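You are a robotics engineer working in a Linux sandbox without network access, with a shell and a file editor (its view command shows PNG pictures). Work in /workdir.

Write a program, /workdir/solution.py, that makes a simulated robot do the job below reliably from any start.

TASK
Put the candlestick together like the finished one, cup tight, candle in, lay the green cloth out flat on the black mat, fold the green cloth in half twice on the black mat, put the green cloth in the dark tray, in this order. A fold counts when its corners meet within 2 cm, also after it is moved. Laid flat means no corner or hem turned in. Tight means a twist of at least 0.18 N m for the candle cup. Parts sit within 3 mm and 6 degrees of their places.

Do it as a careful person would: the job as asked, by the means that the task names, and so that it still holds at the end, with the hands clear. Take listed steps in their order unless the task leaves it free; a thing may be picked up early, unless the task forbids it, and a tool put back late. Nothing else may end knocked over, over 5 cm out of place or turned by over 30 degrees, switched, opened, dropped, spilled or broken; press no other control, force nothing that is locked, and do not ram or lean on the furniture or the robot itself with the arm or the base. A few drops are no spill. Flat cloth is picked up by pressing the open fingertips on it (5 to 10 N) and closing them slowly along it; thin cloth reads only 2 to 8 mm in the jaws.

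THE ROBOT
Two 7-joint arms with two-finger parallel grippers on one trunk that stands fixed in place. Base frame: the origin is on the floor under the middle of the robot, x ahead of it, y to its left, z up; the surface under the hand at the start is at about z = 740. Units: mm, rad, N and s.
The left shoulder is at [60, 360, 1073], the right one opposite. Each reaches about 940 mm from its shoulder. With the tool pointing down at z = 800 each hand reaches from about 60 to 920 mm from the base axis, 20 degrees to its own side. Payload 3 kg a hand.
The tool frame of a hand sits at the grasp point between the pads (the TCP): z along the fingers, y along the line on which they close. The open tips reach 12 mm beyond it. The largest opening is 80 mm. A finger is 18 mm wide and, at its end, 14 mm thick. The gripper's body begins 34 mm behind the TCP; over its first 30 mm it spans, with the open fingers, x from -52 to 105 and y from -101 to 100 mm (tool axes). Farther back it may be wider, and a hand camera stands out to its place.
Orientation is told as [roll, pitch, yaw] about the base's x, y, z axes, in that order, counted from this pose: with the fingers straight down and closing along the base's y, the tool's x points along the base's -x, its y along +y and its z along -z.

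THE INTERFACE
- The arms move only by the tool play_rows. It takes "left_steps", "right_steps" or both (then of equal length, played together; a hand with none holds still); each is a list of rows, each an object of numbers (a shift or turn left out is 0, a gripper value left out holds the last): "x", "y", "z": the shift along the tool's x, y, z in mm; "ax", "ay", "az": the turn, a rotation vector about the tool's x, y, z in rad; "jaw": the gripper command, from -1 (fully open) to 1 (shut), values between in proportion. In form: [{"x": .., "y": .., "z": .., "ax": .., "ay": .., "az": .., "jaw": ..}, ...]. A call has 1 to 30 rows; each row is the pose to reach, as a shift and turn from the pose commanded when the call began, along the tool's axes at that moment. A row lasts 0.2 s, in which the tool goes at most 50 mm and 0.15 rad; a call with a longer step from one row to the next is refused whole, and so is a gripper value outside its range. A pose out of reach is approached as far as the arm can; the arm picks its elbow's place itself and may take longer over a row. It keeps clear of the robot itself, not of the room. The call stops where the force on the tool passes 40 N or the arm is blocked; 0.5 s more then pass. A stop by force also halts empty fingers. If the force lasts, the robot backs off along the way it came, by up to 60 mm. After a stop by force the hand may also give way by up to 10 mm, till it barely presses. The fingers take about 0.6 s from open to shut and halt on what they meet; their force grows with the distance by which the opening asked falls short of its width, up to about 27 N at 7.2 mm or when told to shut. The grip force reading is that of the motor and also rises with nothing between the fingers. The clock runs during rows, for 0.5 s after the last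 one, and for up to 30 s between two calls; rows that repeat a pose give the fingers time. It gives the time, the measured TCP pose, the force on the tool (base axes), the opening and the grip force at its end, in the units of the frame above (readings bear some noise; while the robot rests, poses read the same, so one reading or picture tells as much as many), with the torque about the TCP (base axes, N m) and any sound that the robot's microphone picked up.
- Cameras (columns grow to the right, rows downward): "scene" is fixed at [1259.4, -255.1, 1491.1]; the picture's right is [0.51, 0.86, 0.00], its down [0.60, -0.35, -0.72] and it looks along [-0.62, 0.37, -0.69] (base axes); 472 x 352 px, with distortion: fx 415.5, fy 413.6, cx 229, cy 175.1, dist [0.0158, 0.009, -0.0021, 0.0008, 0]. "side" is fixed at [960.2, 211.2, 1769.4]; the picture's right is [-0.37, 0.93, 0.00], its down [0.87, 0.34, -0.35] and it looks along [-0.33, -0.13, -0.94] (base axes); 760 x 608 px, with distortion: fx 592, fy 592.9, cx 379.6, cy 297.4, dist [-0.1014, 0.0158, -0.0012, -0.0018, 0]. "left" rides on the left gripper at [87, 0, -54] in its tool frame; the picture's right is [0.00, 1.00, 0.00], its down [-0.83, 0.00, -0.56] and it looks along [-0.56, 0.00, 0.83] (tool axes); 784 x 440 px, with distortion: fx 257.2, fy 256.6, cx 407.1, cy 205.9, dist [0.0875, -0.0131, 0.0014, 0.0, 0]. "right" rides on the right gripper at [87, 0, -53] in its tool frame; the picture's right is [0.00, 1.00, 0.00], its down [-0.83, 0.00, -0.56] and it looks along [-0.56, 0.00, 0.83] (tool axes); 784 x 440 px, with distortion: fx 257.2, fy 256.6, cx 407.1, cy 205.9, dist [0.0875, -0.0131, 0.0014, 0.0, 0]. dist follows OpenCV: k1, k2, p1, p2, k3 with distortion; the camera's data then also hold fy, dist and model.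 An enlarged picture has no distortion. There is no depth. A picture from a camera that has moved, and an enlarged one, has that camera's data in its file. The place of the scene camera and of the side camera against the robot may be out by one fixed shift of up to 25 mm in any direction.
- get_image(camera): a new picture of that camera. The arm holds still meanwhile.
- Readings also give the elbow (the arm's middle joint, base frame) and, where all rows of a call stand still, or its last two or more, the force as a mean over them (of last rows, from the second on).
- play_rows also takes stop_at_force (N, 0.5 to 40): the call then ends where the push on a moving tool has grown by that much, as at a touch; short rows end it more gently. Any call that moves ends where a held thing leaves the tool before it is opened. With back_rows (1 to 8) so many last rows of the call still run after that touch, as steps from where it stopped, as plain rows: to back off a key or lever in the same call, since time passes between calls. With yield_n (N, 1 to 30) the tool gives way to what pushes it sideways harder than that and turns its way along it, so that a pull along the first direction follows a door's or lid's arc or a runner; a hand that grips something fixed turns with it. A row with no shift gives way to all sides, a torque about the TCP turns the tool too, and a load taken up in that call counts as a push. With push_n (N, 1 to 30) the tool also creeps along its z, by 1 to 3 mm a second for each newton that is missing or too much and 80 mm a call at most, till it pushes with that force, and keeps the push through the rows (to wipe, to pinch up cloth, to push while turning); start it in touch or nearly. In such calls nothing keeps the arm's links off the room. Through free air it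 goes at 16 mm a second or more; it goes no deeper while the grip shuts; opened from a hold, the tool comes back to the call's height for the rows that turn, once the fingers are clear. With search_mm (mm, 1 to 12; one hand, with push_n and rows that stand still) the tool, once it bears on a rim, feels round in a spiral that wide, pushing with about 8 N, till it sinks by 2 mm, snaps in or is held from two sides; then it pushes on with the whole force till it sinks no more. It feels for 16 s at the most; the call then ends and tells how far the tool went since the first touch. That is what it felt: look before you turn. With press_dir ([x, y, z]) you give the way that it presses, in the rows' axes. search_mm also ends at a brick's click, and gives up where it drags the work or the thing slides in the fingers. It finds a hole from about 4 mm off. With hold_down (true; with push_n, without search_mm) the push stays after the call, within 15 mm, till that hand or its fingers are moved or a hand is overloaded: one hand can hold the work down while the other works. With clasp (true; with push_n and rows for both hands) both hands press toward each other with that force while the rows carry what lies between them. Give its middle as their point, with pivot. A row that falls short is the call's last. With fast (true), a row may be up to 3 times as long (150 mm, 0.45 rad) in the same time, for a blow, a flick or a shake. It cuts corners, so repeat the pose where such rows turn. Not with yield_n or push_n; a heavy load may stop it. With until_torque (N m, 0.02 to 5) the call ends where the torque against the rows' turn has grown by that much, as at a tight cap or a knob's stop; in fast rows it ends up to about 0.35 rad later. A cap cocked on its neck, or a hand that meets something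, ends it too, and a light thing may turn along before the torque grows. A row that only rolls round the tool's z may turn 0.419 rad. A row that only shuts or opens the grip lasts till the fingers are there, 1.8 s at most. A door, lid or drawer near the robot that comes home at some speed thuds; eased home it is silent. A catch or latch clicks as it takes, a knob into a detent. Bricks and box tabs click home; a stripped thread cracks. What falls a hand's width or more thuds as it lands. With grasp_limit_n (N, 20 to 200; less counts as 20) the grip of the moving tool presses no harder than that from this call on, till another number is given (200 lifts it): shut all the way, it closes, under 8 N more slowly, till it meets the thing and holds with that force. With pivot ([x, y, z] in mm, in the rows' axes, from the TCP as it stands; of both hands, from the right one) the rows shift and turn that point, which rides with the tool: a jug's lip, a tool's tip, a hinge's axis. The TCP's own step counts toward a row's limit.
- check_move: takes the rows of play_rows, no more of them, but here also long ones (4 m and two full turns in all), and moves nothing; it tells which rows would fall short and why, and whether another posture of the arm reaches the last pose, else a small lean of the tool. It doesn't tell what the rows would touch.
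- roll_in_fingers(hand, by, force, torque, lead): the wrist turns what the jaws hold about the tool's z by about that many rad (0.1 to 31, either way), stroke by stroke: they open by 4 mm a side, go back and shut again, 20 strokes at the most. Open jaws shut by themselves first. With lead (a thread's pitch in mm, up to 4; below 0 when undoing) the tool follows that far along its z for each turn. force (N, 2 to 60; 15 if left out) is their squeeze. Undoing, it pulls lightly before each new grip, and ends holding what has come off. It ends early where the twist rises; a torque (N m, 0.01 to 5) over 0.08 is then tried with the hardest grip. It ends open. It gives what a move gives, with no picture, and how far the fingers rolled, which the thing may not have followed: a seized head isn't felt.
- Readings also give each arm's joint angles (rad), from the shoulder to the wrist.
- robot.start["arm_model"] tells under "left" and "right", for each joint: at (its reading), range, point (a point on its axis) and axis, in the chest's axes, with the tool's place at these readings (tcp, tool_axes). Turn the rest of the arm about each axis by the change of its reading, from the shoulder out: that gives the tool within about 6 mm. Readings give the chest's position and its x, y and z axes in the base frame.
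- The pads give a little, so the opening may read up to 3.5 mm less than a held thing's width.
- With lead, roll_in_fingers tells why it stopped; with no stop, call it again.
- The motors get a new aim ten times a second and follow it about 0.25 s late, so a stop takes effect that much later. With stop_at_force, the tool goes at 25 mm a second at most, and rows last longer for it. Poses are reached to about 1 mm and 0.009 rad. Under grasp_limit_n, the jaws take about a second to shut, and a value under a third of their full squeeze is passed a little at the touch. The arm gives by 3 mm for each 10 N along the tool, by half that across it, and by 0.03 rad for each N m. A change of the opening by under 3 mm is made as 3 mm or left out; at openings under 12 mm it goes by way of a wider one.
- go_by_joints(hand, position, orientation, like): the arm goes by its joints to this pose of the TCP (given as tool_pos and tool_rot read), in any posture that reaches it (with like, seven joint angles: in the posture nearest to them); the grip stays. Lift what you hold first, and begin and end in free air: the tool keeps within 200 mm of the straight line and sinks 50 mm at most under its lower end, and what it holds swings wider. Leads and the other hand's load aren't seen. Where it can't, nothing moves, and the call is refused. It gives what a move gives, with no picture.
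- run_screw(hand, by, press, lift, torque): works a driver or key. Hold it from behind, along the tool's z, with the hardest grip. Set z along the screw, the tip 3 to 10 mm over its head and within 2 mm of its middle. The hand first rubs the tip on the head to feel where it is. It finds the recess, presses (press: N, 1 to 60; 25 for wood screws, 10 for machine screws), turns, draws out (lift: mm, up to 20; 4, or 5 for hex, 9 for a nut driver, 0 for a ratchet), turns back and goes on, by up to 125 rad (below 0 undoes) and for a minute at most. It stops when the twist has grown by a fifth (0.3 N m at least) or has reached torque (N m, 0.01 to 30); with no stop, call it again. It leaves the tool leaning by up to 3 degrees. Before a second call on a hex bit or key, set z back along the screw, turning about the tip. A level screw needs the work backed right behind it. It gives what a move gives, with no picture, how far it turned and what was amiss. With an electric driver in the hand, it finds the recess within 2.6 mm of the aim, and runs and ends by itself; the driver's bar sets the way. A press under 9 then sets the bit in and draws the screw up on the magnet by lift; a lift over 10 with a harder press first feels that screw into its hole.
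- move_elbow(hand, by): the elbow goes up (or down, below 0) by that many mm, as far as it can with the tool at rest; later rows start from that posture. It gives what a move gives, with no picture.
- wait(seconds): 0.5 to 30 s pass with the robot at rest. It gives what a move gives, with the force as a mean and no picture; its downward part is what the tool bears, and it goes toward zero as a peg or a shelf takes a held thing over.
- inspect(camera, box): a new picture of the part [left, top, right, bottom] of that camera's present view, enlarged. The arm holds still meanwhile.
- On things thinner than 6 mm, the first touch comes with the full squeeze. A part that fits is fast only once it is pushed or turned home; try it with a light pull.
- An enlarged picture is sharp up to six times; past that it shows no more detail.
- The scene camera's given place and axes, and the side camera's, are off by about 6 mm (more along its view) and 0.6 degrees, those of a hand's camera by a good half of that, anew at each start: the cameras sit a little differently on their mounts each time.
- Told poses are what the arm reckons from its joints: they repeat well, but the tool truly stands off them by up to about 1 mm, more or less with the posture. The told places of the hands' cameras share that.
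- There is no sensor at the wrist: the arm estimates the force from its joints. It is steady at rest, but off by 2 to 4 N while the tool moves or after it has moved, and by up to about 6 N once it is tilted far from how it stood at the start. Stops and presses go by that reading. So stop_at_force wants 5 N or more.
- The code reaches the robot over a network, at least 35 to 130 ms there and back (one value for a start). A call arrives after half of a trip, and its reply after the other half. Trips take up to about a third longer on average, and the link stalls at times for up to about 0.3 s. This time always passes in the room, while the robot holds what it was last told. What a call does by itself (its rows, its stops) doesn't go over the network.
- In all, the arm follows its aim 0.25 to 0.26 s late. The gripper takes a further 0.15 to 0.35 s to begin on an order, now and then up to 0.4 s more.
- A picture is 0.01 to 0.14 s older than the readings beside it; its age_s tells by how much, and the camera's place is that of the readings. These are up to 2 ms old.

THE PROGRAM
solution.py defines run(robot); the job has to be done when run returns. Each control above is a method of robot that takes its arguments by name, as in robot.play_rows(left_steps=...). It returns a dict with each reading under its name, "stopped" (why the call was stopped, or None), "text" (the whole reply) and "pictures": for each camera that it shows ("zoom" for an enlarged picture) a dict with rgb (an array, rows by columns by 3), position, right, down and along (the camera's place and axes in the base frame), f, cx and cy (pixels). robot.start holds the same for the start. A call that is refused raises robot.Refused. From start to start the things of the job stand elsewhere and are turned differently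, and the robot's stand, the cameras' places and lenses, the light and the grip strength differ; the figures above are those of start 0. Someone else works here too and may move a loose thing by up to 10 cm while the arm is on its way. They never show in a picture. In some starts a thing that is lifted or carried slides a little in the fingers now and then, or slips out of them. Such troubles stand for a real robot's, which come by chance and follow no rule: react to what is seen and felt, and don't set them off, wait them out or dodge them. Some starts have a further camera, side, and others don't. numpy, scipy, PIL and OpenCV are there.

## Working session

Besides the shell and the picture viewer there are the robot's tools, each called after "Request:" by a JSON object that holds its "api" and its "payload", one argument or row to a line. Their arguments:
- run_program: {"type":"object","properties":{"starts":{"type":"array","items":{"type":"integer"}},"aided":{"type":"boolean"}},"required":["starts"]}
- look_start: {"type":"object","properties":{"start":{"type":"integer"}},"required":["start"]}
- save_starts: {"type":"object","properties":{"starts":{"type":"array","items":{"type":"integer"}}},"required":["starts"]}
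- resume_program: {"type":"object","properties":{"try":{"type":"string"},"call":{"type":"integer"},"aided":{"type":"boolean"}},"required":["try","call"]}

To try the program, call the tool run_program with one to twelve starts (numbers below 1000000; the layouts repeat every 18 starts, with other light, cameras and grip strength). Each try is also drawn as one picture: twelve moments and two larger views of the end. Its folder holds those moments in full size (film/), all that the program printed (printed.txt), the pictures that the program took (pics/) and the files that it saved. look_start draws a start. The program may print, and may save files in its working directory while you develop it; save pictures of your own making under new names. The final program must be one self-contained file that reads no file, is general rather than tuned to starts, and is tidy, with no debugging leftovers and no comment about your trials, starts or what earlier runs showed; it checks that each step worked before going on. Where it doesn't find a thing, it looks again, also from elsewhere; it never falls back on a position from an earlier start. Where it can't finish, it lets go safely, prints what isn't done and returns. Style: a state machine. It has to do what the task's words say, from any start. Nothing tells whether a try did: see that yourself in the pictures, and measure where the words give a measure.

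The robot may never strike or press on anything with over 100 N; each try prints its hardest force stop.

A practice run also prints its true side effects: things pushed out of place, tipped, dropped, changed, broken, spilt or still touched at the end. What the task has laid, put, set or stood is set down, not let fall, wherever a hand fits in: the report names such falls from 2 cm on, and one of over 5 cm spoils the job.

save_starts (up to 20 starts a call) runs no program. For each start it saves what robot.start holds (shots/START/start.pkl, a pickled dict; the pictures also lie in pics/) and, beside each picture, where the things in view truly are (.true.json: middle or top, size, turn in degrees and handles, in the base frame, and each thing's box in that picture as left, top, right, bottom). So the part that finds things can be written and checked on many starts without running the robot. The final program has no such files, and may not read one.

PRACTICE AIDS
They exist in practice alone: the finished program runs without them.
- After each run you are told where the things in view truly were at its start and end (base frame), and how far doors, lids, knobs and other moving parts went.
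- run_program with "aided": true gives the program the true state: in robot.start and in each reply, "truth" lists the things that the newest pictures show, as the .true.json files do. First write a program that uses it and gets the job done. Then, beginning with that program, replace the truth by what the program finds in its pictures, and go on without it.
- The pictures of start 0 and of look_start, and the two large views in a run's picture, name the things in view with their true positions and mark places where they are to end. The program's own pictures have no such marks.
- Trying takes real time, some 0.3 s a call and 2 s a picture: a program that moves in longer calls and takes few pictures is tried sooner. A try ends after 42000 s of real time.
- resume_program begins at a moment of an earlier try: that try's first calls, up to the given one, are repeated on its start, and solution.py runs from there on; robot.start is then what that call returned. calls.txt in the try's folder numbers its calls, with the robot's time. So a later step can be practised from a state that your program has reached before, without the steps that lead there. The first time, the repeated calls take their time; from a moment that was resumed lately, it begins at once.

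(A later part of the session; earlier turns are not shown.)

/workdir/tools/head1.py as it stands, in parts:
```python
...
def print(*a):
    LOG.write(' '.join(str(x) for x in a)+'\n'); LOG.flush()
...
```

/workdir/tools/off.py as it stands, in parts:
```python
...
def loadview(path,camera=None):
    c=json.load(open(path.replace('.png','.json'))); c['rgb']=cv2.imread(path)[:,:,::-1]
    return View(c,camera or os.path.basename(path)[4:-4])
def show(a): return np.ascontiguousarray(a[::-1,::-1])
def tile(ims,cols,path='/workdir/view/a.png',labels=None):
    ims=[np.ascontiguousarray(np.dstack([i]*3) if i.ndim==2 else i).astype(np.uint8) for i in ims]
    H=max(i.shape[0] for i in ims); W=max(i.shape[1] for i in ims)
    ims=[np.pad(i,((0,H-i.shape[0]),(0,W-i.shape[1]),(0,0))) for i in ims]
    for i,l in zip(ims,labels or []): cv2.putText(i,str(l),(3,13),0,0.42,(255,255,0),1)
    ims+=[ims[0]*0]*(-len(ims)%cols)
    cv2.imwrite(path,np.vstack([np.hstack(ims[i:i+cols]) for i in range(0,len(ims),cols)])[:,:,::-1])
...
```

```bash
cd /workdir && cat src/70_cloth.py
```

```text
# ---------------------------------------------------------------------------------------------------------------
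# The cloth
# ---------------------------------------------------------------------------------------------------------------

@dataclass
class Grip:
    """Where a hand pinches: one fingertip on the cloth, the other just outside its edge."""
    pose: Pose
    inward: np.ndarray
    opening: float
    cost: float


class ClothWork:
    """Spreads, folds and puts away the cloth, judging each step by a picture from above."""

    OPENING = 44.0
    OUTSIDE = 5.0  # from the outer fingertip to the cloth's edge
    INSET = 14.0  # from the middle of the fingers to the hem beside them
    PRESS = 7.0
    FOLD_OPENING = 56.0
    SECOND_OPENING = 64.0
    SECOND_SHIFT = 0.0
    PIN = True

    def __init__(self, bench):
        self.bench, self.arms = bench, bench.arms
        self.let_go = []  # (place, corner likeness) of what the hands held last
        self.missed = []  # grips that closed on nothing
        self.areas = []
        self.turn_over = False  # whether the cloth has to be turned over before it is laid out again

    def look(self, z=None):
        bench = self.bench
        bench.park("left")
        middle = bench.mat.centre
        bench.cruise("right", bench.overhead("right", middle - [15.0, 0.0]), width=80.0)
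        z = bench.mat_z + 3.0 if z is None else z
        shape = Shape(self.arms.zoom("right", at(Rectangle(middle, bench.mat.size + 70.0, 0.0).corners(), z)), z, middle)
        if not shape.whole:
            bench.cruise("right", bench.overhead("right", (middle + shape.centre) / 2 - [25.0, 0.0], 470.0))
            shape = Shape(self.arms.look("right"), z, shape.centre)
        return shape

    # Pinching ----------------------------------------------------------------------------------------------------

    def grips_at(self, hand, middle, inward, opening):
        """The ways in which a hand can close along a direction at a place."""
        bench, grips = self.bench, []
        tips = middle + np.outer([-1, 1], inward) * (opening / 2 + 7.0)
        if not bench.grid.lookup(bench.top, tips, False).all():
            return grips
        for yaw in wrap(angle_of(inward) - math.pi / 2) + math.pi * np.arange(-2, 3):
            outward = way(yaw) * math.copysign(1.0, way(yaw) @ way(heading(hand, middle)))
            for tilt in np.arange(0.0, 0.55, 0.05):
                pose = Pose(at(middle, bench.mat_z + TIP), yaw, tilt * outward)
                if yaw_allowed(hand, pose) and reach_left(hand, pose) > 5.0:
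                    pose = bench.resting(pose, opening, bench.mat_z)
                    if bench.room_for(hand, pose, opening) >= 5.0:
                        again = sum(norm(old.pose.point - pose.point) < 35.0 and old.inward @ inward > 0.9
                                    for old in self.missed)
                        grips.append(Grip(pose, inward, opening, tilt + 0.5 * again))
                    break
        return grips

    def grips_on(self, hand, shape, tip):
        """Pinches at a tip.  They close along the threads, for a fold across them can leave a kink."""
        start = tip.point + self.INSET * math.sqrt(2) * tip.inward
        opening = self.OPENING + min(16.0, 8.0 * sum(norm(old.pose.point[:2] - start) < 40.0 for old in self.missed))
        grips = []
        for angle in shape.weave(start) + math.pi / 2 * np.arange(4):
            inward = way(angle)
            if inward @ tip.inward > 0.4:
                edge = next((d for d in range(1, 36) if not shape.covers(start - d * inward)), 36)
                middle = start + (opening / 2 - edge - self.OUTSIDE) * inward
                if shape.covers(middle + (opening / 2 + 5.0) * inward):
                    grips += self.grips_at(hand, middle, inward, opening)
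        return grips

    def approach(self, grips):
        """The way to the grips: one hand after the other at cruising height, then down together."""
        above = {hand: self.bench.aloft(hand, grip.pose.point, grip.pose.yaw) for hand, grip in grips.items()}
        down = {hand: [grip.pose.moved(UP * 80.0), grip.pose.moved(UP * 14.0)] for hand, grip in grips.items()}
        return above, down

    def can_reach(self, grips, then=()):
        above, down = self.approach(grips)
        arms, bench = self.arms, self.bench
        if len(grips) == 2:
            turned = bench.parking("left", above["left"].yaw)
            paths = {"left": [arms.aim["left"], turned, above["left"]], "right": [above["right"]] * 3}
        elif "left" in grips:
            paths = {"left": [arms.aim["left"], above["left"]], "right": [bench.parking("right")] * 2}
            down["right"] = [bench.parking("right")] * 2
        else:
            paths = {"right": [above["right"]]}
        return arms.can_follow({hand: path + down[hand] + [poses[hand] for poses in then]
                                for hand, path in paths.items()})

    def pinch(self, grips, pin=False):
        """Press the open fingertips on the cloth, close them slowly along it and lift a little.

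        With pin, the inner fingertip stays where it is, so that it does not shift one layer on another."""
        arms, bench = self.arms, self.bench
        above, down = self.approach(grips)
        if "right" not in grips:
            bench.park("right")
        for hand in sorted(grips, reverse=True):
            bench.cruise(hand, above[hand], width=grips[hand].opening)
        if arms.follow(down) or arms.fell_short:
            raise Setback("the way down to the cloth was blocked")
        arms.follow({hand: [grip.pose.moved(UP * 4.0)] for hand, grip in grips.items()}, step=10.0)
        shares = [0.0] * 4 + ([0.1, 0.2, 0.3, 0.4, 0.5, 0.6, 0.7, 1.0, 1.0, 1.0] if pin else [0.25, 0.5, 1.0])
        arms.play({hand: [arms.aim[hand].moved(at(pin * share * grip.opening / 2 * grip.inward, 0.0)) for share in shares]
                   for hand, grip in grips.items()},
                  {hand: [(1 - share) * grip.opening for share in shares] for hand, grip in grips.items()},
                  push_n=self.PRESS, grasp_limit_n=200.0)
        arms.jaws(0.0, *grips)
        arms.follow({hand: [arms.aim[hand].moved(UP * 25.0)] for hand in grips}, step=13.0)
        empty = [grip for hand, grip in grips.items() if not self.holds(hand)]
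        if empty:
            self.missed += empty
            self.release(grips)
            raise Setback("the fingers closed on nothing")
        self.missed = []

    def holds(self, hand):
        return 0.4 < self.arms.width(hand) < 25.0

    def release(self, hands, z=None, hover=4.0, widest=56.0, stroke=(0.0, 0.0, 8.0)):
        """Set down what the hands hold, open them as far as there is room, stroke away and lift them off."""
        arms, bench = self.arms, self.bench
        z = bench.mat_z if z is None else z
        low = {hand: bench.resting(arms.aim[hand], widest, z, hover) for hand in hands}
        opening = next((width for width in np.arange(widest, 16.0, -8.0)
                        if all(bench.room_for(hand, pose, width) >= 5.0 for hand, pose in low.items())), 16.0)
        arms.follow({hand: [pose] for hand, pose in low.items()}, step=12.0)
        arms.jaws(opening, *hands)
        arms.follow({hand: [pose.moved(stroke), pose.moved(stroke + UP * 12.0), pose.moved(stroke + UP * 50.0)]
                     for hand, pose in low.items()}, step=15.0)
        bench.rise(*hands)

    def carry(self, paths, step=30.0):
        stopped = self.arms.follow(paths, step=step)
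        if not all(self.holds(hand) for hand in paths):
            raise Setback("the cloth slipped out of the fingers")
        if stopped:
            stopped = self.arms.follow({hand: path[-1:] for hand, path in paths.items()}, step=step)
        if stopped or not all(self.holds(hand) for hand in paths):
            raise Setback("the hands were stopped while they carried the cloth")

    def reaching(self, hand, point, yaw):
        """The pose nearest to upright at a point, or as near to the point as the arm gets."""
        point = np.array(point, float)
        while (pose := within_reach(hand, point, yaw, most=0.95)) is None:
            point[0] -= 4.0
        return pose

    # Spreading ---------------------------------------------------------------------------------------------------

    def trail(self, hand):
        """Let the cloth hang from one hand, then draw it across the mat so that its lowest corner trails."""
        bench, here = self.bench, self.arms.aim[hand]
        ends = {"left": [(-175, -150), (65, 135)], "right": [(-165, 175), (25, -125)]}[hand]
        start, end = bench.mat.centre + np.array(ends, float)
        low, high = np.array(YAW_RANGE[hand]) + sorted((heading(hand, start), heading(hand, end)), reverse=True)
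        yaw = float(np.clip(here.yaw, low, high))
        way_points = [at(here.point, bench.mat_z + 220.0), at(start, bench.mat_z + 400.0)]
        self.carry({hand: [self.reaching(hand, point, yaw) for point in way_points]}, 44.0)
        way_points = [at(start + 0.25 * (end - start), bench.mat_z + 340.0), at(end, bench.mat_z + 40.0)]
        self.carry({hand: [self.reaching(hand, point, yaw) for point in way_points]})
        self.release([hand], hover=10.0)
        return end

    def shake_out(self, shape, tips):
        """With one hand, from a true corner if one shows, else from the tip that hung lowest."""
        origin = self.let_go[0][0] if self.let_go else shape.centre
        reach = max(norm(tip.point - origin) for tip in tips)
        choices = [(grip.cost - 1.5 * max(tip.likeness - 0.4, 0) - norm(tip.point - origin) / reach
                    + (0.3 if hand == "right" else 0.0) + 0.02 * abs(grip.pose.yaw - self.arms.aim[hand].yaw),
                    hand, grip, tip) for tip in tips for hand in HANDS for grip in self.grips_on(hand, shape, tip)]
        depth = ndimage.distance_transform_edt(shape.mask & (self.bench.mat.outside(shape.grid.xy) < 0))
        middle = shape.grid.xy[np.unravel_index(np.argmax(depth), depth.shape)]
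        choices += [(0.2 + grip.cost, hand, grip, Tip(middle, way(0.0), np.eye(2), 0.0)) for hand in HANDS for turn in (0, 1)
                    for grip in self.grips_at(hand, middle, way(shape.weave(middle) + turn * math.pi / 2), 64.0)]
        for _, hand, grip, tip in sorted(choices, key=lambda choice: choice[0])[:10]:
            if self.can_reach({hand: grip}):
                self.pinch({hand: grip})
                self.let_go = [(self.trail(hand), tip.likeness)]
                return
        raise Setback("no part of the cloth can be pinched")

    def line(self, x, height, span, yaws):
        """Both hands side by side over the mat."""
        middle = self.bench.mat.centre[1] - 12.0 + max(0.0, span - 290.0) / 4
        poses = {hand: self.reaching(hand, (x, middle + side * span / 2, self.bench.mat_z + height), yaws[hand])
                 for hand, side in zip(HANDS, (1, -1))}
        x = min(pose.point[0] for pose in poses.values())
        return {hand: self.reaching(hand, (x, *pose.point[1:]), pose.yaw) for hand, pose in poses.items()}

    def carry_both(self, lines, step=30.0):
        self.carry({hand: [poses[hand] for poses in lines] for hand in HANDS}, step)

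    def hanging(self, grips):
        """The yaws and the span with which both hands first hold up the cloth."""
        across = (grips["left"].pose.point - grips["right"].pose.point)[:2]
        turn = wrap(math.pi / 2 - angle_of(across))
        return {hand: grip.pose.yaw + turn for hand, grip in grips.items()}, norm(across) - 8.0

    def pair_up(self, shape, pairs):
        """Grips for both hands on the best pair of tips that they can take together; the pairs come with a cost."""
        options = functools.cache(lambda hand, k: self.grips_on(hand, shape, tips[k]))
        tips = [tip for _, left, right in pairs for tip in (left, right)]
        number = {id(tip): k for k, tip in enumerate(tips)}
        choices = []
        for cost, left, right in sorted(pairs, key=lambda pair: pair[0])[:14]:
            across = unit(left.point - right.point)
            for both in itertools.product(options("left", number[id(left)]), options("right", number[id(right)])):
                askew = sum(0.15 * abs(grip.inward @ across) - 0.05 * side * grip.pose.axes[:2, 0] @ across
                            for grip, side in zip(both, (1, -1)))
                choices.append((cost + askew + both[0].cost + both[1].cost, dict(zip(HANDS, both)), (left, right)))
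        asked = 0
        for _, grips, chosen in sorted(choices, key=lambda choice: choice[0]):
            yaws, span = self.hanging(grips)
            lines = [self.line(self.bench.mat.centre[0] + x, 330.0, span, yaws) for x in (-150.0, 60.0)]
            opening = max(grip.opening for grip in grips.values())
            if (all(yaw_allowed(hand, pose) for poses in lines for hand, pose in poses.items())
                    and gap_between_hands({hand: grip.pose for hand, grip in grips.items()}, opening) > 18.0
                    and gap_between_hands(lines[0], 0.0) > 18.0):
                if self.can_reach(grips, lines[:1]):
                    return grips, chosen
                asked += 1
                if asked > 10:
                    break
        return None, None

    def stretch(self, x, span, most, yaws):
        """Move the hands apart till the cloth between them is taut.  Tells the span that leaves it just slack."""
        arms = self.arms
        for _ in range(4):
            poses = self.line(x, 330.0, most, yaws)
            stopped = arms.follow({hand: [poses[hand]] for hand in HANDS}, step=5.0, stop_at_force=5.0)
            if not all(self.holds(hand) for hand in HANDS):
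                raise Setback("the cloth slipped out of the fingers")
            span = arms.pose("left").point[1] - arms.pose("right").point[1]
            if not stopped:
                return span
            if arms.force("right")[1] - arms.force("left")[1] > 3.0:
                break
        return span - 6.0

    @property
    def before_table(self):
        return self.bench.mat.corners()[:, 0].min() - 80.0

    def spread(self, grips, tips):
        """Hold the cloth up with both hands, stretch it and lay it down.

        Two corners of one hem are laid down toward the robot, which leaves the cloth flat.  Anything else is drawn
        in over the table's edge, which strokes out the corners that hang free and leaves them within reach."""
        arms, bench = self.arms, self.bench
        middle, out = bench.mat.centre[0], self.before_table
        self.pinch(grips)
        yaws, span = self.hanging(grips)
        lifted = {hand: self.reaching(hand, at(grip.pose.point, bench.mat_z + 170.0), grip.pose.yaw)
                  for hand, grip in grips.items()}
        self.carry_both([lifted, self.line(middle - 100.0, 330.0, span, yaws)], 40.0)
        span = self.stretch(middle - 100.0, span, CLOTH_SIDE + 50.0, yaws)
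        hem = min(tip.likeness for tip in tips) > 0.45 and abs(span - (CLOTH_SIDE - 2 * self.INSET)) < 20.0
        self.turn_over = hem and not self.turn_over
        if self.turn_over:
            end = middle - CLOTH_SIDE / 2 + 12.0
            self.carry_both([self.line(end + 295.0, 312.0, span, yaws)], 35.0)
            stops = ((225, 285), (45, 60), (0, 22))
            self.carry_both([self.line(end + x, height, span, yaws) for x, height in stops], 44.0)
            self.release(HANDS, stroke=(-12.0, 0.0, 8.0))
        else:
            self.carry_both([self.line(out, 330.0, span, yaws)], 30.0)
            stops = ((out, 120), (out + 90, 80), (middle + 100, 45))
            self.carry_both([self.line(x, height, span, yaws) for x, height in stops], 35.0)
            self.release(HANDS, hover=8.0)
        self.let_go = [(arms.aim[hand].point[:2], tip.likeness) for hand, tip in zip(HANDS, tips)]

    def lies_flat(self, shape):
        """A full square with all four corners out, inside the mat."""
        square = Rectangle.around(shape.outline)
        tips = [tip.point for tip in shape.tips()]
        return (np.all(np.abs(square.size - CLOTH_SIDE) < 16.0) and shape.area > 0.955 * CLOTH_SIDE ** 2
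                and all(min(norm(tip - corner) for tip in tips) < 16.0 for corner in square.corners())
                and self.bench.mat.outside(shape.outline).max() < 2.0)

    def pairs(self, shape, tips):
        """Pairs of places to hold the cloth up by, with their costs: the best are the two ends of one hem."""
        def worth(tip):
            return max([tip.likeness] + [0.75 * was for place, was in self.let_go if norm(place - tip.point) < 50.0])

        def along_side(tip, other):
            return float((tip.sides @ unit(other.point - tip.point)).max() > 0.95) * min(1.0, worth(tip) + 0.3)

        couples = [(-worth(one) - worth(other), one, other) for one, other in itertools.combinations(tips, 2)]
        couples += [(-1.2 * tip.likeness, tip, end) for tip in tips if tip.likeness > 0.6 for end in shape.hem_ends(tip)]
        pairs = []
        for cost, one, other in couples:
            length = norm(one.point - other.point)
            cost += max(0.0, CLOTH_SIDE - length) / 250.0 + 0.8 * (length > CLOTH_SIDE + 35.0)
            cost -= 0.25 * (along_side(one, other) + along_side(other, one))
            for left, right in ((one, other), (other, one)):
                across = unit(left.point - right.point)
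                if length > 150.0 and across[1] > -0.25:
                    pairs.append((cost + 0.15 * (1 - across[1]), left, right))
        return pairs

    def open_further(self, shape):
        """One step toward a flat cloth."""
        tips = shape.tips()
        share = shape.area / CLOTH_SIDE ** 2
        self.areas.append(share)
        stalled = len(self.areas) > 3 and max(self.areas[-3:]) < min(0.75, max(self.areas[:-3]) + 0.03)
        if share > 0.27 and not stalled:
            grips, chosen = self.pair_up(shape, self.pairs(shape, tips))
            if grips:
                return self.spread(grips, chosen)
        self.areas, self.turn_over = [], False
        self.shake_out(shape, tips)

    def put_down(self):
        """After a setback: whatever a hand still holds is laid on the mat."""
        holding = [hand for hand in HANDS if self.holds(hand)]
        high = [hand for hand in holding if self.arms.aim[hand].point[2] > self.bench.mat_z + 70.0]
        if len(holding) == 1 and high:
            self.bench.park(*(hand for hand in HANDS if hand not in holding))
            self.let_go = [(self.trail(holding[0]), 0.0)]
        elif holding:
            self.release(holding, hover=15.0)

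    # Folding -----------------------------------------------------------------------------------------------------

    def double(self, grips, yaws, places):
        """Lift the cloth by its middle line, so that its halves hang together, and draw it in over the table's edge."""
        bench, out = self.bench, self.before_table
        self.pinch(grips)
        end = bench.mat.centre[0] - 25.0
        self.carry({hand: [self.reaching(hand, at(grip.pose.point, bench.mat_z + 185.0), grip.pose.yaw)]
                    for hand, grip in grips.items()}, 25.0)
        for stops, step in ((((out, 185),), 30.0), (((out, 75), (out + 90, 55), (end - 30, 30), (end, 24)), 20.0)):
            self.carry({hand: [self.reaching(hand, (x, places[hand], bench.mat_z + height), yaws[hand])
                               for x, height in stops] for hand in grips}, step)
        self.release(grips, hover=2.0 + 8.0 / len(grips), widest=32.0, stroke=(50.0, 0.0, 0.0))

    def fold_first(self, shape):
        """Both hands take the middles of the side hems."""
        tips = shape.tips()
        near_right, far_right, far_left, near_left = (min((tip.point for tip in tips), key=lambda point: norm(point - corner))
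                                                      for corner in Rectangle.around(shape.outline).corners())
        middles = {"left": (near_left + far_left) / 2, "right": (near_right + far_right) / 2}
        across = unit(middles["left"] - middles["right"])
        options = []
        for hand, side in zip(HANDS, (1, -1)):
            edge = next(d for d in range(-25, 100) if shape.covers(middles[hand] - side * d * across))
            middle = middles[hand] - side * (edge + 16.0) * across
            options.append(sorted(self.grips_at(hand, middle, left_of(across), self.FOLD_OPENING),
                                  key=lambda grip: abs(grip.pose.yaw + side * math.pi / 2)))
        for both in itertools.product(*options):
            grips = dict(zip(HANDS, both))
            if self.can_reach(grips):
                yaws, span = self.hanging(grips)
                middle = self.bench.mat.centre[1] - 5.0
                return self.double(grips, yaws, {"left": middle + span / 2 + 4.0, "right": middle - span / 2 - 4.0})
        raise Setback("the side hems cannot be pinched")

    def left_grip(self, middle, inward, opening, yaw):
        grips = self.grips_at("left", middle, inward, opening)
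        for grip in sorted(grips, key=lambda grip: grip.cost + abs(grip.pose.yaw - yaw)):
            if self.can_reach({"left": grip}):
                return grip
        raise Setback("the folded cloth cannot be pinched")

    def fold_second(self, shape):
        """The left hand takes the middle of the strip."""
        strip = Rectangle.around(shape.outline)
        grip = self.left_grip(strip.place([self.SECOND_SHIFT, 0.0]), strip.axes[1], self.SECOND_OPENING, 0.0)
        self.double({"left": grip}, {"left": grip.pose.yaw - strip.yaw - math.pi / 2}, {"left": self.bench.mat.centre[1] + 40.0})

    def stow(self, shape):
        """The left hand takes the packet by its last fold and draws it into the tray, over the near rim."""
        bench, tray = self.bench, self.bench.tray
        packet = Rectangle.around(shape.outline)
        inward, opening = -packet.axes[0], self.OPENING + 4.0
        edge = next(d for d in range(400) if not shape.covers(packet.centre - d * inward))
        grip = self.left_grip(packet.centre + (opening / 2 - edge - self.OUTSIDE) * inward, inward, opening, -math.pi / 2)
        self.pinch({"left": grip}, pin=self.PIN)
        yaw = grip.pose.yaw + tray.yaw - packet.yaw
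        rim = -tray.size[0] / 2
        self.carry({"left": [self.reaching("left", at(grip.pose.point[:2] + 30.0 * inward, bench.mat_z + 185.0), grip.pose.yaw)]}, 25.0)
        for stops, step in ((((-35, 185),), 30.0), (((-35, 145), (40, 135), (85, 105), (120, 65), (158, 34)), 15.0)):
            self.carry({"left": [self.reaching("left", at(tray.place([rim + x, 0.0]), bench.table_z + height), yaw)
                                 for x, height in stops]}, step)
        self.release(["left"], z=bench.table_z + 5.0, hover=10.0, widest=20.0, stroke=at(26.0 * tray.axes[0], 0.0))

    def pat(self, points, z):
        """Press down what stands up at these places."""
        arms, bench = self.arms, self.bench
        bench.cruise("left", bench.aloft("left", points[0], -math.pi / 2), width=0.0)
        for point in points:
            pose = self.reaching("left", at(point, z + TIP), -math.pi / 2)
            arms.move("left", pose.moved(UP * 50.0), pose.moved(UP * 30.0))
            arms.move("left", pose, step=5.0, stop_at_force=6.0)
            arms.move("left", pose.moved(UP * 50.0))
```

```bash
cd /workdir && cat dev/lib.py dev/dbg.py dev/cloth2.py; sed -n 1,105p dev/bench1.py
```

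```text
import time as _time, sys as _sys, traceback as _tb
STARTS=[[546.9, 179.5, 1081.0], [503.3, 237.9, 984.0], [531.1, 264.3, 994.3], [599.8, 357.1, 1027.2], [628.7, 208.8, 1005.8], [649.5, 241.4, 1083.2], [544.0, 266.3, 1034.1], [646.2, 227.4, 1089.8], [591.4, 168.0, 984.3], [476.9, 203.0, 1015.7], [470.5, 206.8, 1028.1], [578.8, 224.2, 1091.5], [488.5, 215.4, 990.8], [652.1, 199.1, 1008.7], [555.9, 170.2, 1036.3], [479.8, 198.8, 1085.2], [625.7, 274.0, 1054.8], [611.1, 245.1, 990.0]]
def which(robot): return int(np.argmin(np.linalg.norm(np.array(STARTS)-robot.start['left_tool_pos'],axis=1)))
np.set_printoptions(suppress=True,precision=1,linewidth=200)
_T0=_time.time()
def log(*a):
    with open('log.txt','a') as f: print(*a,file=f)
class Spy:
    def __init__(s,robot):
        s.r=robot; s.start=robot.start; s.Refused=robot.Refused; s.n=0; s.truth={}; s.clock=0; s.note(robot.start)
    def note(s,r):
        if r.get('truth'): s.truth={t['name']:t for t in r['truth']}
    def __getattr__(s,name):
        f=getattr(s.r,name)
        def g(**k):
            s.n+=1; r=f(**k); s.note(r); s.clock=r.get('clock',s.clock)
            opts={a:b for a,b in k.items() if not a.endswith('_steps')}
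            line=f'  #{s.n} {name} {opts} t={s.clock} rt={_time.time()-_T0:.0f}'
            for h in HANDS:
                if h+'_steps' in k and h+'_tool_pos' in r: line+=f" |{h[0]} n{len(k[h+'_steps'])} {r[h+'_tool_pos']} {r[h+'_tool_rot']} F{r[h+'_ft_force']} T{r[h+'_torque']} w{r[h+'_width']} g{r[h+'_gripper_force']}"
            extra=[l for l in r['text'].split('\n') if l and not l.startswith(('clock','left_','right_','chest','left joints','right joints'))]
            if name not in('get_image','inspect') and extra: line+=' >> '+' / '.join(extra)[:400]
            log(line); return r
        return g
def resumed(robot):
    spy=Spy(robot)
    if not all(h in robot.start.get('pictures',{}) for h in HANDS):
        pics={h:spy.get_image(camera=h)['pictures'][h] for h in HANDS}
        spy.start=dict(robot.start,pictures=pics)
    return spy
_shots=[0]
def top_picture(spy,view,shape,label,z):
    t=spy.truth.get('green cloth',{}); L=CLOTH_SIDE
    log(label,'area',round(shape.area/L/L,2),'truth',t.get('own_corners'),t.get('lies_open'))
    im=np.ascontiguousarray(view.sample(at(shape.grid.xy,z)))
    px=lambda p:tuple(int(q) for q in (np.asarray(p)[:2]-shape.grid.low)[::-1])
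    tips=shape.tips()
    for p in tips: cv2.circle(im,px(p.point),7,(255,0,0))
    for p in t.get('own_corners',[]): cv2.drawMarker(im,px(p),(255,0,255),cv2.MARKER_TILTED_CROSS,7)
    im=np.ascontiguousarray(im[::-1,::-1][110:-110,110:-110])
    for p in tips:
        if p.likeness>0.4: u,v=px(p.point); cv2.putText(im,f'{p.likeness*10:.0f}',(549-u+6,549-v+6),0,0.6,(255,255,0),2)
    cv2.putText(im,f"{label} {shape.area/L/L:.2f} {t.get('lies_open')} #{spy.n}",(3,20),0,0.7,(255,255,0),2)
    _shots[0]+=1; cv2.imwrite(f'top_{_shots[0]:02d}.png',im[:,:,::-1])
def watch_cloth(spy):
    init=Shape.__init__
    def keep(self,view,z,around): self.view=view; self.z=z; init(self,view,z,around)
    Shape.__init__=keep
    def wrapm(name,after):
        f=getattr(ClothWork,name)
        def g(self,*a,**k):
            log('>',name,*[x for x in a if isinstance(x,(str,float))]); r=f(self,*a,**k); after(self,a,r); return r
        setattr(ClothWork,name,g)
    wrapm('look',lambda s,a,r: top_picture(spy,r.view,r,getattr(s,'label',''),r.z))
    wrapm('pinch',lambda s,a,r: log('pinched',{h:(s.arms.width(h),g.pose.point[:2],g.inward,round(g.pose.yaw,1)) for h,g in a[0].items()}))
    wrapm('stretch',lambda s,a,r: log('span',round(a[1]),'->',round(r)))
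    for n in ('spread','trail','fold_first','fold_second','stow'): wrapm(n,lambda s,a,r,n=n: setattr(s,'label',n if n!='spread' else 'toward' if s.turn_over else 'away'))
def quick_survey(b):
    a=b.arms
    views=[a.view(a.reading['pictures'][h],h) for h in HANDS]
    b.mat=find_mat(views,b.table_z); c=b.mat.centre
    b.park('left','right')
    for p in [b.overhead('left',c+[-15,20]),Pose(at(c+[-60,230],1060),-1.57)]:
        b.cruise('left',p); views.append(a.look('left'))
    b.park('left')
    for p in [Pose(at(c+[-130,-130],1060),0),Pose(at(c+[-20,-170],1060),1.57),b.overhead('right',c+[-15,-20])]:
        b.cruise('right',p); views.append(a.look('right'))
    b.mat,a.camera_error=fit_mat_and_cameras(views,b.mat,b.table_z)
    log('mat',b.mat,{h:np.r_[e[:3],e[3:]*1000] for h,e in a.camera_error.items()})
    b.tray=Rectangle(c+[-5,310],np.array([225.,225]),0)
    o=b.tray.outside(b.grid.xy); b.note_heights(np.where((o<0)&(o>-8),25.0,0.0)); b.top=b.grid.xy[...,0]>560
def clear_foot(b,spy,foot):
    a=b.arms; S=np.array([612.,b.mat.centre[1]-435]); y=0.3
    b.cruise('right',Pose(at(foot,1060),y),width=30); a.move('right',Pose(at(foot,866),y)); a.jaws(0,'right')
    a.move('right',Pose(at(foot,1000),y),Pose(at(S,1000),y),Pose(at(S,872),y),step=30); a.move('right',Pose(at(S,866),y),step=3); a.jaws(40,'right'); b.rise('right')
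    b.standing['foot']=[(S,46,26),(S,4,141)]
def side_shot(spy,b,name,pts):
    a=b.arms; b.park('right'); p=np.mean(pts,0)
    b.cruise('left',Pose(at(p+[-215,0],1060),-math.pi,(0.45,0)),width=80); a.move('left',Pose(at(p+[-125,0],810),-math.pi,(0.45,0)))
    v=a.zoom('left',np.r_[at(pts,740),at(pts,790)]); cv2.imwrite(f'side_{name}.png',v.rgb[:,:,::-1]); b.rise('left')
def run(robot):
    k=which(robot); spy=Spy(robot); b=Bench(spy); watch_cloth(spy); w=ClothWork(b)
    w.FOLD_OPENING=[48.,62.,76.][k%3]; w.SECOND_OPENING=[56.,76.][k%2]; w.SECOND_SHIFT=[0.,0.,25.,25.][k%4]; w.PIN=k<6
    log('V',w.FOLD_OPENING,w.SECOND_OPENING,w.SECOND_SHIFT,w.PIN)
    try:
        quick_survey(b); b.cruise('right',Pose((700,b.mat.centre[1]-260,1060),0.3)); b.arms.look('right')
        clear_foot(b,spy,np.array(spy.truth['candlestick foot']['centre'][:2]))
        stage=0; n=0
        while stage<4 and n<12 and _time.time()-_T0<3000:
            n+=1
            try:
                s=w.look()
                if stage==0:
                    if w.lies_flat(s) or (n>5 and s.area>0.93*CLOTH_SIDE**2): stage=1; n=min(n,6)
                    else: w.open_further(s); continue
                [0,w.fold_first,w.fold_second,w.stow][stage](s); stage+=1
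            except Setback as e:
                log('SETBACK',e); w.label='setback'; w.put_down()
        if stage==4:
            for name in ('tray','pat'):
                b.cruise('left',b.overhead('left',b.tray.centre),width=80); v=b.arms.zoom('left',at(b.tray.corners(),745)); s=Shape(v,750,b.tray.centre); top_picture(spy,v,s,name,750)
                r=Rectangle.around(s.outline)
                if name=='tray': w.pat([r.place(r.size*[-.5,.5]+[16,-14]),r.place(r.size*[.5,0]-[16,0])],745)
        else: w.look()
    except Exception:
        log(_tb.format_exc()); print(_tb.format_exc()[-200:])
L=292.0
class Bench:
    def __init__(self, robot):
        self.arms=Arms(robot); self.spy=robot; self.table_z=TABLE_GUESS; self.shots=0
    @property
    def mat_z(self): return self.table_z+MAT_THICKNESS
    def park(self,*hands):
        self.arms.follow({h:[Pose([540,(400 if h=='left' else -300),1070],self.arms.aim[h].yaw)] for h in hands},step=44)
    def overhead(self,hand,xy,height=400.0):
        pose=Pose(np.zeros(3),math.pi if hand=='right' else -math.pi,(0.4,0))
        return pose.to(at(xy,self.table_z+height)-pose.place([87,0,-54]))
    def survey(self,full):
        a=self.arms
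        views=[a.view(a.reading['pictures'][h],h) for h in HANDS]
        self.mat=find_mat(views,self.table_z); c=self.mat.centre
        a.follow({h:[a.aim[h].at_height(1070)] for h in HANDS},width=80)
        self.park('right')
        for p in [self.overhead('left',c+[-15,20]),Pose(at(c+[-60,230],1030),-1.57),Pose(at(c+[-150,300],1040),0)]:
            a.move('left',p); views.append(a.look('left'))
        self.park('left')
        poses=[Pose(at(c+[-130,-130],1030),0),Pose(at(c+[-20,-170],1040),1.57),self.overhead('right',c+[-15,-20])]
        if full: poses=[Pose(at(c+[-10,-150],1040),-1.2),Pose(at(c+[-130,-130],1030),0),Pose(at(c+[-130,-330],1030),0),Pose(at(c+[-10,-430],1050),1.57),self.overhead('right',c+[30,-310],370)]+poses[1:]
        for p in poses:
            a.move('right',p); views.append(a.look('right'))
        self.mat,a.camera_error=fit_mat_and_cameras(views,self.mat,self.table_z)
        log('mat',self.mat,{h:np.r_[e[:3],e[3:]*1000] for h,e in a.camera_error.items()})
    def shape(self,label,shift=(-15,0),hand='right'):
        a=self.arms; c=self.mat.centre
        a.move(hand,self.overhead(hand,c+shift),step=44,width=80)
        v=a.zoom(hand,at(Rectangle(c,self.mat.size+70,self.mat.yaw).corners(),self.mat_z))
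        s=Shape(v,self.mat_z+3,c); t=self.spy.truth.get('green cloth',{})
        log(label,'area',round(s.area/L/L,2),'truth',t.get('own_corners'),t.get('lies_open'))
        im=np.ascontiguousarray(v.sample(at(s.grid.xy,self.mat_z+3)))
        px=lambda p:tuple(int(q) for q in (np.asarray(p)[:2]-s.grid.low)[::-1])
        for p in s.outline[::4]: cv2.circle(im,px(p),0,(255,255,0))
        for p in s.tips(): cv2.circle(im,px(p.point),5,(255,0,0)); cv2.line(im,px(p.point),px(p.point+15*way(p.inward)),(255,0,0))
        for p in t.get('own_corners',[]): cv2.drawMarker(im,px(p),(255,0,255),cv2.MARKER_TILTED_CROSS,8)
        im=np.ascontiguousarray(im[::-1,::-1][110:-110,110:-110]); cv2.putText(im,f"{label} {s.area/L/L:.2f} {t.get('lies_open')} #{self.spy.n}",(3,30),0,0.5,(255,255,0),1)
        self.shots+=1; cv2.imwrite(f'top_{self.shots:02d}.png',im[:,:,::-1])
        return s
    def grip_pose(self,hand,point,inward,like):
        yaw=like+wrap(inward-math.pi/2-like,math.pi)
        p=within_reach(hand,at(point,self.mat_z+TIP),yaw,spare=3)
        return p or Pose(at(point,self.mat_z+TIP),yaw)
    def pinch(self,poses,opening,press=7):
        a=self.arms
        a.follow({h:[p.moved(UP*110),p.moved(UP*10)] for h,p in poses.items()},width=opening)
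        a.follow({h:[p.moved(UP*3)] for h,p in poses.items()},step=10)
        ws=[opening]*4+list(np.linspace(opening,0,8)[1:])+[0]*3
        a.play({h:[a.aim[h]]*len(ws) for h in poses},{h:ws for h in poses},push_n=press)
        a.jaws(0,*poses)
        a.follow({h:[a.aim[h].moved(UP*40)] for h in poses},step=15)
        log('pinched',{h:a.width(h) for h in poses})
        return all(a.width(h)>0.9 for h in poses)
    def drop(self,opening,*hands,low=3):
        a=self.arms
        a.follow({h:[a.aim[h].at_height(self.mat_z+TIP+low+9*norm(a.aim[h].lean))] for h in hands},step=10)
        a.jaws(opening,*hands)
        a.follow({h:[a.aim[h].moved(UP*30),a.aim[h].moved(UP*120-[50,0,0])] for h in hands},step=30)
    def carry(self,paths,step=35):
        a=self.arms
        for i in range(3):
            r=a.follow(paths,step=step)
            if not r: return
            log('carry stopped',r); paths={h:p[-1:] for h,p in paths.items()}
    def trail(self,tip,V,keep):
        a=self.arms; c=self.mat.centre; z=self.mat_z
        self.park('right')
        p=self.grip_pose('left',tip.point+V['inset']*way(tip.inward),tip.inward,-0.9)
        if not self.pinch({'left':p},V['opening']): log('MISSED'); a.jaws(40,'left'); return False
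        start,end=c+[-170,-160],c+[80,160]
        yaw=p.yaw+wrap(angle_of(start-end)-tip.inward)
        if not -3.6<yaw<1.3: yaw=p.yaw+wrap(yaw-p.yaw,math.pi)
        if not -3.6<yaw<1.3: yaw=p.yaw
        self.carry({'left':[Pose(at(p.point,z+200),p.yaw),Pose(at(start,z+395),yaw)]},44)
        self.carry({'left':[Pose(at(start+0.2*(end-start),z+345),yaw),Pose(at(end,z+35),yaw)]},30)
        if not keep: self.drop(40,'left',low=8); self.park('left')
        return True
    def two(self,inward,V,outward,span=None):
        """both hands hold; inward: {hand: angle}"""
        a=self.arms; c=self.mat.centre; z=self.mat_z
        l,r=a.aim['left'],a.aim['right']; d=norm((l.point-r.point)[:2]); turn=wrap(math.pi/2-angle_of(l.point-r.point))
        side=-1 if outward else 1
        want={'left':angle_of([side*V['diag'],-1]),'right':angle_of([side*V['diag'],1])}
        yaw={h:a.aim[h].yaw+turn+wrap(want[h]-inward[h]-turn) for h in HANDS}
        y0=c[1]-5
        def pair(x,h,d): 
            out={}
            for hand,sg in (('left',1),('right',-1)):
                out[hand]=within_reach(hand,[x,y0+sg*d/2,z+h],yaw[hand],most=1.0) or Pose([x,y0+sg*d/2,z+h],yaw[hand],way(heading(hand,[x,y0+sg*d/2])))
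            return out
        def go(ps,step): self.carry({h:[p[h] for p in ps] for h in HANDS},step)
        x0=c[0]-150 if outward else c[0]-60
        go([{h:a.aim[h].at_height(z+170) for h in HANDS},pair(x0,330,max(d-10,190))],40)
        d=max(d-10,190)
        st=a.follow({h:[p] for h,p in pair(x0,330,span or 390).items()},step=5,stop_at_force=5)
        d=norm((a.pose('left').point-a.pose('right').point)[:2]); log('stretched',st,round(d),a.width('left'),a.width('right'))
        self.spy.inspect(camera='scene',box=[100,20,400,244]); log('hang',self.spy.truth.get('green cloth',{}).get('own_corners'))
        d-=6 if st else 0
        if outward:
            go([pair(c[0]-185,285,d),pair(c[0]-140,250,d),pair(c[0]+85,30,d)],30)
        else:
            go([pair(c[0]+135,300,d)],40); a.wait(0.5)
            go([pair(c[0]+85,245,d),pair(c[0]-115,45,d),pair(c[0]-150,22,d)],V['speed'])
        self.drop(V['opening'],*HANDS); self.park('left')
```

```bash
cd /workdir && cat tools/off.py tools/truth.py tools/fake.py tools/build.py tools/pick.py; cat /tmp/t2.py; ls runs; ls runs/007_start0 runs/007_start0/pics
```

```text
# offline helpers: exec the modules
import glob,pickle,json,sys,os
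import numpy as np,cv2
sys.path.insert(0,'/workdir/tools')
from truth import things
for f in sorted(glob.glob('/workdir/src/*.py')): exec(compile(open(f).read(),f,'exec'))
np.set_printoptions(suppress=True,precision=2,linewidth=200)
def start(s): return pickle.load(open(f'/workdir/shots/{s}/start.pkl','rb'))
def loadview(path,camera=None):
    c=json.load(open(path.replace('.png','.json'))); c['rgb']=cv2.imread(path)[:,:,::-1]
    return View(c,camera or os.path.basename(path)[4:-4])
def show(a): return np.ascontiguousarray(a[::-1,::-1])
def tile(ims,cols,path='/workdir/view/a.png',labels=None):
    ims=[np.ascontiguousarray(np.dstack([i]*3) if i.ndim==2 else i).astype(np.uint8) for i in ims]
    H=max(i.shape[0] for i in ims); W=max(i.shape[1] for i in ims)
    ims=[np.pad(i,((0,H-i.shape[0]),(0,W-i.shape[1]),(0,0))) for i in ims]
    for i,l in zip(ims,labels or []): cv2.putText(i,str(l),(3,13),0,0.42,(255,255,0),1)
    ims+=[ims[0]*0]*(-len(ims)%cols)
    cv2.imwrite(path,np.vstack([np.hstack(ims[i:i+cols]) for i in range(0,len(ims),cols)])[:,:,::-1])
import re
def cam_errors(run):
    l=[x for x in open(f'/workdir/runs/{run}/log.txt') if x.startswith('mat')][0]
    e=re.findall(r"'(left|right)': array\(\[([^\]]*)\]",l) or re.findall(r"'(left|right)': \(\[([^\]]*)\]",l)
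    return {h:np.array([float(x) for x in v.split(',')])*[1,1,1,1e-3,1e-3,1e-3] for h,v in e}
def cloth_views(run):
    E=cam_errors(run); out=[]
    zs=[f for f in sorted(glob.glob(f'/workdir/runs/{run}/pics/*zoom.png')) if json.load(open(f.replace('.png','.json')))['position'][2]<1300]
    ls=[x for x in open(f'/workdir/runs/{run}/log.txt') if ' area ' in x]
    for f,l in zip(zs,ls):
        out.append((l.split()[0],loadview(f,'right').correct(E['right']),np.array(eval(l[l.index('[['):l.index(']]')+2])),float(l.split()[-1])))
    return out
import json,glob,pickle
def things(s):
    d={}
    for f in sorted(glob.glob(f'/workdir/shots/{s}/pics/*.true.json')):
        for t in json.load(open(f))['things']:
            key=(t['name'],tuple(t.get('centre',t.get('top',[]))))
            d[key]=t
    return list(d.values())
if __name__=='__main__':
    import sys
    for s in sys.argv[1:]:
        st=pickle.load(open(f'/workdir/shots/{s}/start.pkl','rb'))
        print('=== start',s, 'L',st['left_tool_pos'],st['left_tool_rot'],'R',st['right_tool_pos'],st['right_tool_rot'],'chest',st['chest position'])
        for t in things(s):
            print('  ',{k:v for k,v in t.items() if k not in('box','corners')})
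# a kinematic stand-in for the robot, to catch plain bugs offline
exec(open('/workdir/tools/off.py').read())
class Fake:
    class Refused(Exception): pass
    def __init__(s,k):
        s.start=dict(start(k)); s.r={a:b for a,b in s.start.items() if a!='pictures'}; s.n=0; s.t=0; s.pics=[]
        s.P={h:Pose(s.r[h+'_tool_pos'],0) for h in HANDS}; s.held=2.5
    def play_rows(s,**k):
        s.n+=1; s.r=dict(s.r,stopped=None,text='')
        for h in HANDS:
            rows=k.get(h+'_steps')
            if not rows: continue
            assert 1<=len(rows)<=30; P0=s.P[h]; prev=P0; pv=np.zeros(3)
            for r in rows:
                d=np.array([r[a] for a in 'xyz']); w=np.array([r[a] for a in('ax','ay','az')])
                P=Pose.from_axes(P0.place(d),P0.axes@Rotation.from_rotvec(w).as_matrix(),prev.yaw)
                ang=norm(Rotation.from_matrix(prev.axes.T@P.axes).as_rotvec()); step=norm(P.point-prev.point)
                assert step<=50 and ang<=(0.419 if step<1e-6 else 0.15),(step,ang)
                if reach_left(h,P)<0 or not -0.25+YAW_RANGE[h][0]<P.yaw-heading(h,P.point)<YAW_RANGE[h][1]+0.25: print('   reach!',h,P.point,round(P.yaw,2),P.lean,round(reach_left(h,P)))
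                prev=P
                if 'jaw' in r: s.r[h+'_width']=max(s.held,40*(1-r['jaw']))
            s.P[h]=P; s.r[h+'_tool_pos']=list(P.point); s.r[h+'_tool_rot']=list(Rotation.from_matrix(P.axes@FINGERS_DOWN).as_euler('xyz'))
            j=P.yaw-heading(h,P.point); s.r[h+'_joint angles']=[0]*6+[j if h=='left' else -j]
        s.t+=0.6+0.2*len(rows or k.get('left_steps')); return s.r
    def check_move(s,**k):
        assert all(len(v)<=30 for v in k.values()); return {'text':''}
    def wait(s,seconds): return s.r
    def feed(s,run): s.files=sorted(glob.glob(f'/workdir/runs/{run}/pics/*.png')); return s
    def _pic(s,name):
        fs=[f for f in s.files if f.endswith(name+'.png') and not os.path.basename(f).startswith('000')]
        f=fs[0]
        if len(fs)>1: s.files.remove(f)
        c=json.load(open(f.replace('.png','.json'))); c['rgb']=cv2.imread(f)[:,:,::-1]
        return dict(s.r,pictures={name:c},text='')
    def get_image(s,camera): return s._pic(camera)
    def inspect(s,camera,box): return s._pic('zoom')
import sys,glob
parts=sorted(glob.glob('/workdir/src/*.py'))+[f'/workdir/dev/{a}.py' for a in sys.argv[1:]]
s=''.join(open(p).read().rstrip('\n')+'\n\n\n' for p in parts).rstrip('\n')+'\n'
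compile(s,'solution.py','exec')
open('/workdir/solution.py','w').write(s); print(len(s.split('\n')),'lines')
import sys,cv2,numpy as np
# pick.py run cols width k:n ...
run,cols,w=sys.argv[1],int(sys.argv[2]),int(sys.argv[3])
ims=[]
for a in sys.argv[4:]:
    k,n=a.split(':'); im=cv2.resize(cv2.imread(f'/workdir/runs/{run}_start{k}/top_{int(n):02d}.png'),(w,w),interpolation=cv2.INTER_AREA); cv2.putText(im,a,(3,w-6),0,0.6,(0,255,255),2); ims.append(im)
ims+=[ims[0]*0]*(-len(ims)%cols)
cv2.imwrite('/workdir/view/a.png',np.vstack([np.hstack(ims[i:i+cols]) for i in range(0,len(ims),cols)]))
exec(open('/workdir/tools/fake.py').read())
for d in 'lib dbg cloth2'.split(): exec(open(f'/workdir/dev/{d}.py').read())
r=Fake(0).feed('009_start0'); r.start['truth']=[{'name':'candlestick foot','centre':[786,-171,810]}]
run(r)
002_start0
003_start0
003_start2
004_start0
005_start0
005_start1
005_start2
005_start4
005_start5
005_start6
006_start16
006_start2
006_start4
006_start5
006_start7
006_start8
007_start0
007_start1
007_start10
007_start11
007_start2
007_start3
007_start4
007_start5
007_start6
007_start7
007_start8
007_start9
008_start8
009_start0
009_start1
009_start10
009_start11
009_start2
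009_start3
009_start4
009_start5
009_start6
009_start7
009_start8
009_start9
010_start0
011_start0
011_start1
011_start10
011_start11
011_start2
011_start3
011_start4
011_start5
011_start6
011_start7
011_start8
011_start9
012_start0
012_start1
012_start10
012_start11
012_start2
012_start3
012_start4
012_start5
012_start6
012_start7
012_start8
012_start9
runs/007_start0:
calls.txt
film
film.png
log.txt
pics
printed.txt
solution.py
top_01.png
top_02.png
top_03.png
top_04.png
top_05.png
top_06.png

runs/007_start0/pics:
000_left.json
000_left.png
000_right.json
000_right.png
000_scene.json
000_scene.png
000_side.json
000_side.png
006_left.json
006_left.png
009_left.json
009_left.png
011_left.json
011_left.png
015_right.json
015_right.png
017_right.json
017_right.png
020_right.json
020_right.png
022_right.json
022_right.png
025_right.json
025_right.png
027_right.json
027_right.png
030_right.json
030_right.png
032_zoom.json
032_zoom.png
051_zoom.json
051_zoom.png
064_zoom.json
064_zoom.png
075_zoom.json
075_zoom.png
084_zoom.json
084_zoom.png
100_zoom.json
100_zoom.png
116_zoom.json
116_zoom.png
```

View /workdir/start0/pics/000_side.png

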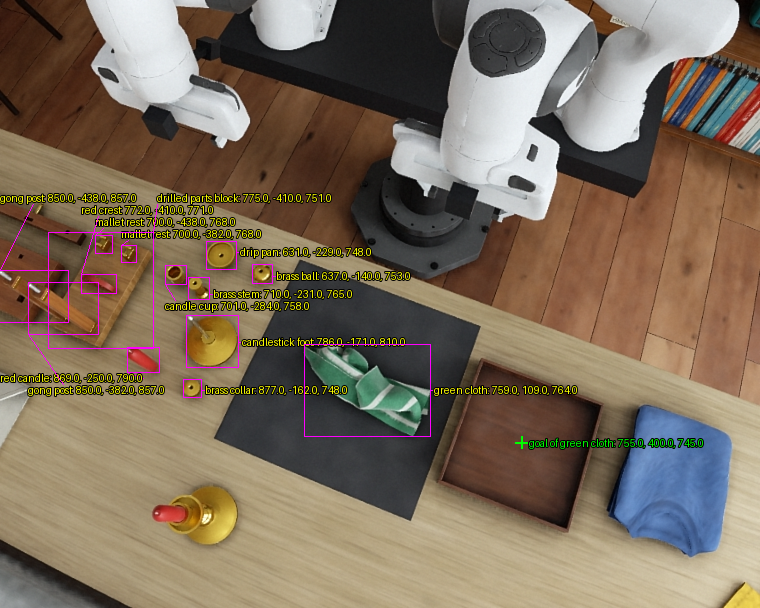

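```bash
cd /workdir && cat > /tmp/a.py <<'E'
exec(open('/workdir/tools/off.py').read())
fs=sorted(glob.glob('/workdir/runs/007_start0/pics/0[0-3]?_right.png'))[1:]
print(fs)
tile([show(loadview(f).rgb) for f in fs[:6]],2)
E
python /tmp/a.py; python tools/truth.py 0 | cut -c1-260
```

```text
['/workdir/runs/007_start0/pics/015_right.png', '/workdir/runs/007_start0/pics/017_right.png', '/workdir/runs/007_start0/pics/020_right.png', '/workdir/runs/007_start0/pics/022_right.png', '/workdir/runs/007_start0/pics/025_right.png', '/workdir/runs/007_start0/pics/027_right.png', '/workdir/runs/007_start0/pics/030_right.png']
=== start 0 L [546.9, 179.5, 1081.0] [0.0, 0.0, -0.002] R [570.5, -224.9, 1065.3] [0.0, 0.002, -0.002] chest [0.2, 0.1, 1073.1]
   {'name': 'candlestick foot', 'centre': [786.0, -171.0, 810.0], 'size': [92.0, 92.0, 141.0], 'yaw': -88.0, 'tilt': 0, 'foot_top_z': [740.0, 881.0]}
   {'name': 'brass ball', 'centre': [637.0, -140.0, 753.0], 'size': [36.0, 34.0, 26.0], 'yaw': -65.0, 'tilt': 0, 'foot_top_z': [740.0, 766.0]}
   {'name': 'brass stem', 'centre': [710.0, -231.0, 765.0], 'size': [24.0, 23.0, 50.0], 'yaw': -103.0, 'tilt': 0, 'foot_top_z': [740.0, 790.0]}
   {'name': 'brass collar', 'centre': [877.0, -162.0, 748.0], 'size': [29.0, 28.0, 16.0], 'yaw': -92.0, 'tilt': 0, 'foot_top_z': [740.0, 756.0]}
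   {'name': 'drip pan', 'centre': [631.0, -229.0, 748.0], 'size': [54.0, 51.0, 17.0], 'yaw': -99.0, 'tilt': 0, 'foot_top_z': [740.0, 757.0]}
   {'name': 'red candle', 'centre': [869.0, -250.0, 790.0], 'size': [21.0, 21.0, 100.0], 'yaw': -60.0, 'tilt': 0, 'foot_top_z': [740.0, 840.0]}
   {'name': 'candle cup', 'centre': [701.0, -284.0, 758.0], 'size': [31.0, 29.0, 36.0], 'yaw': 167.0, 'tilt': 0, 'foot_top_z': [740.0, 776.0]}
   {'name': 'green cloth', 'centre': [759.0, 109.0, 764.0], 'top_z': 807.0, 'own_corners': [[753.0, 122.0, 743.0], [726.0, 14.0, 744.0], [723.0, 123.0, 762.0], [767.0, 234.0, 743.0]], 'lies_open': 0.2}
   {'name': 'black mat', 'top': [760.0, 90.0, 742.0], 'size': [356.0, 356.0], 'yaw': -90.0}
   {'name': 'dark tray', 'top': [755.0, 400.0, 745.0], 'size': [212.0, 212.0], 'yaw': -90.0}
   {'name': 'mallet rest', 'centre': [700.0, -382.0, 768.0], 'size': [12.0, 21.0, 43.0], 'yaw': -90.0, 'tilt': 0, 'foot_top_z': [747.0, 790.0]}
   {'name': 'mallet rest', 'centre': [700.0, -438.0, 768.0], 'size': [12.0, 21.0, 43.0], 'yaw': -90.0, 'tilt': 0, 'foot_top_z': [747.0, 790.0]}
   {'name': 'gong post', 'centre': [850.0, -382.0, 857.0], 'size': [20.0, 20.0, 225.0], 'yaw': -90.0, 'tilt': 0, 'foot_top_z': [745.0, 970.0]}
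   {'name': 'red crest', 'centre': [772.0, -410.0, 771.0], 'size': [68.0, 10.0, 46.0], 'yaw': -90.0, 'tilt': 0, 'foot_top_z': [748.0, 794.0]}
   {'name': 'gong post', 'centre': [850.0, -438.0, 857.0], 'size': [20.0, 20.0, 225.0], 'yaw': -90.0, 'tilt': 0, 'foot_top_z': [745.0, 970.0]}
   {'name': 'drilled parts block', 'centre': [775.0, -410.0, 751.0], 'size': [104.0, 200.0, 22.0], 'yaw': -90.0, 'tilt': 0, 'foot_top_z': [740.0, 762.0]}
```

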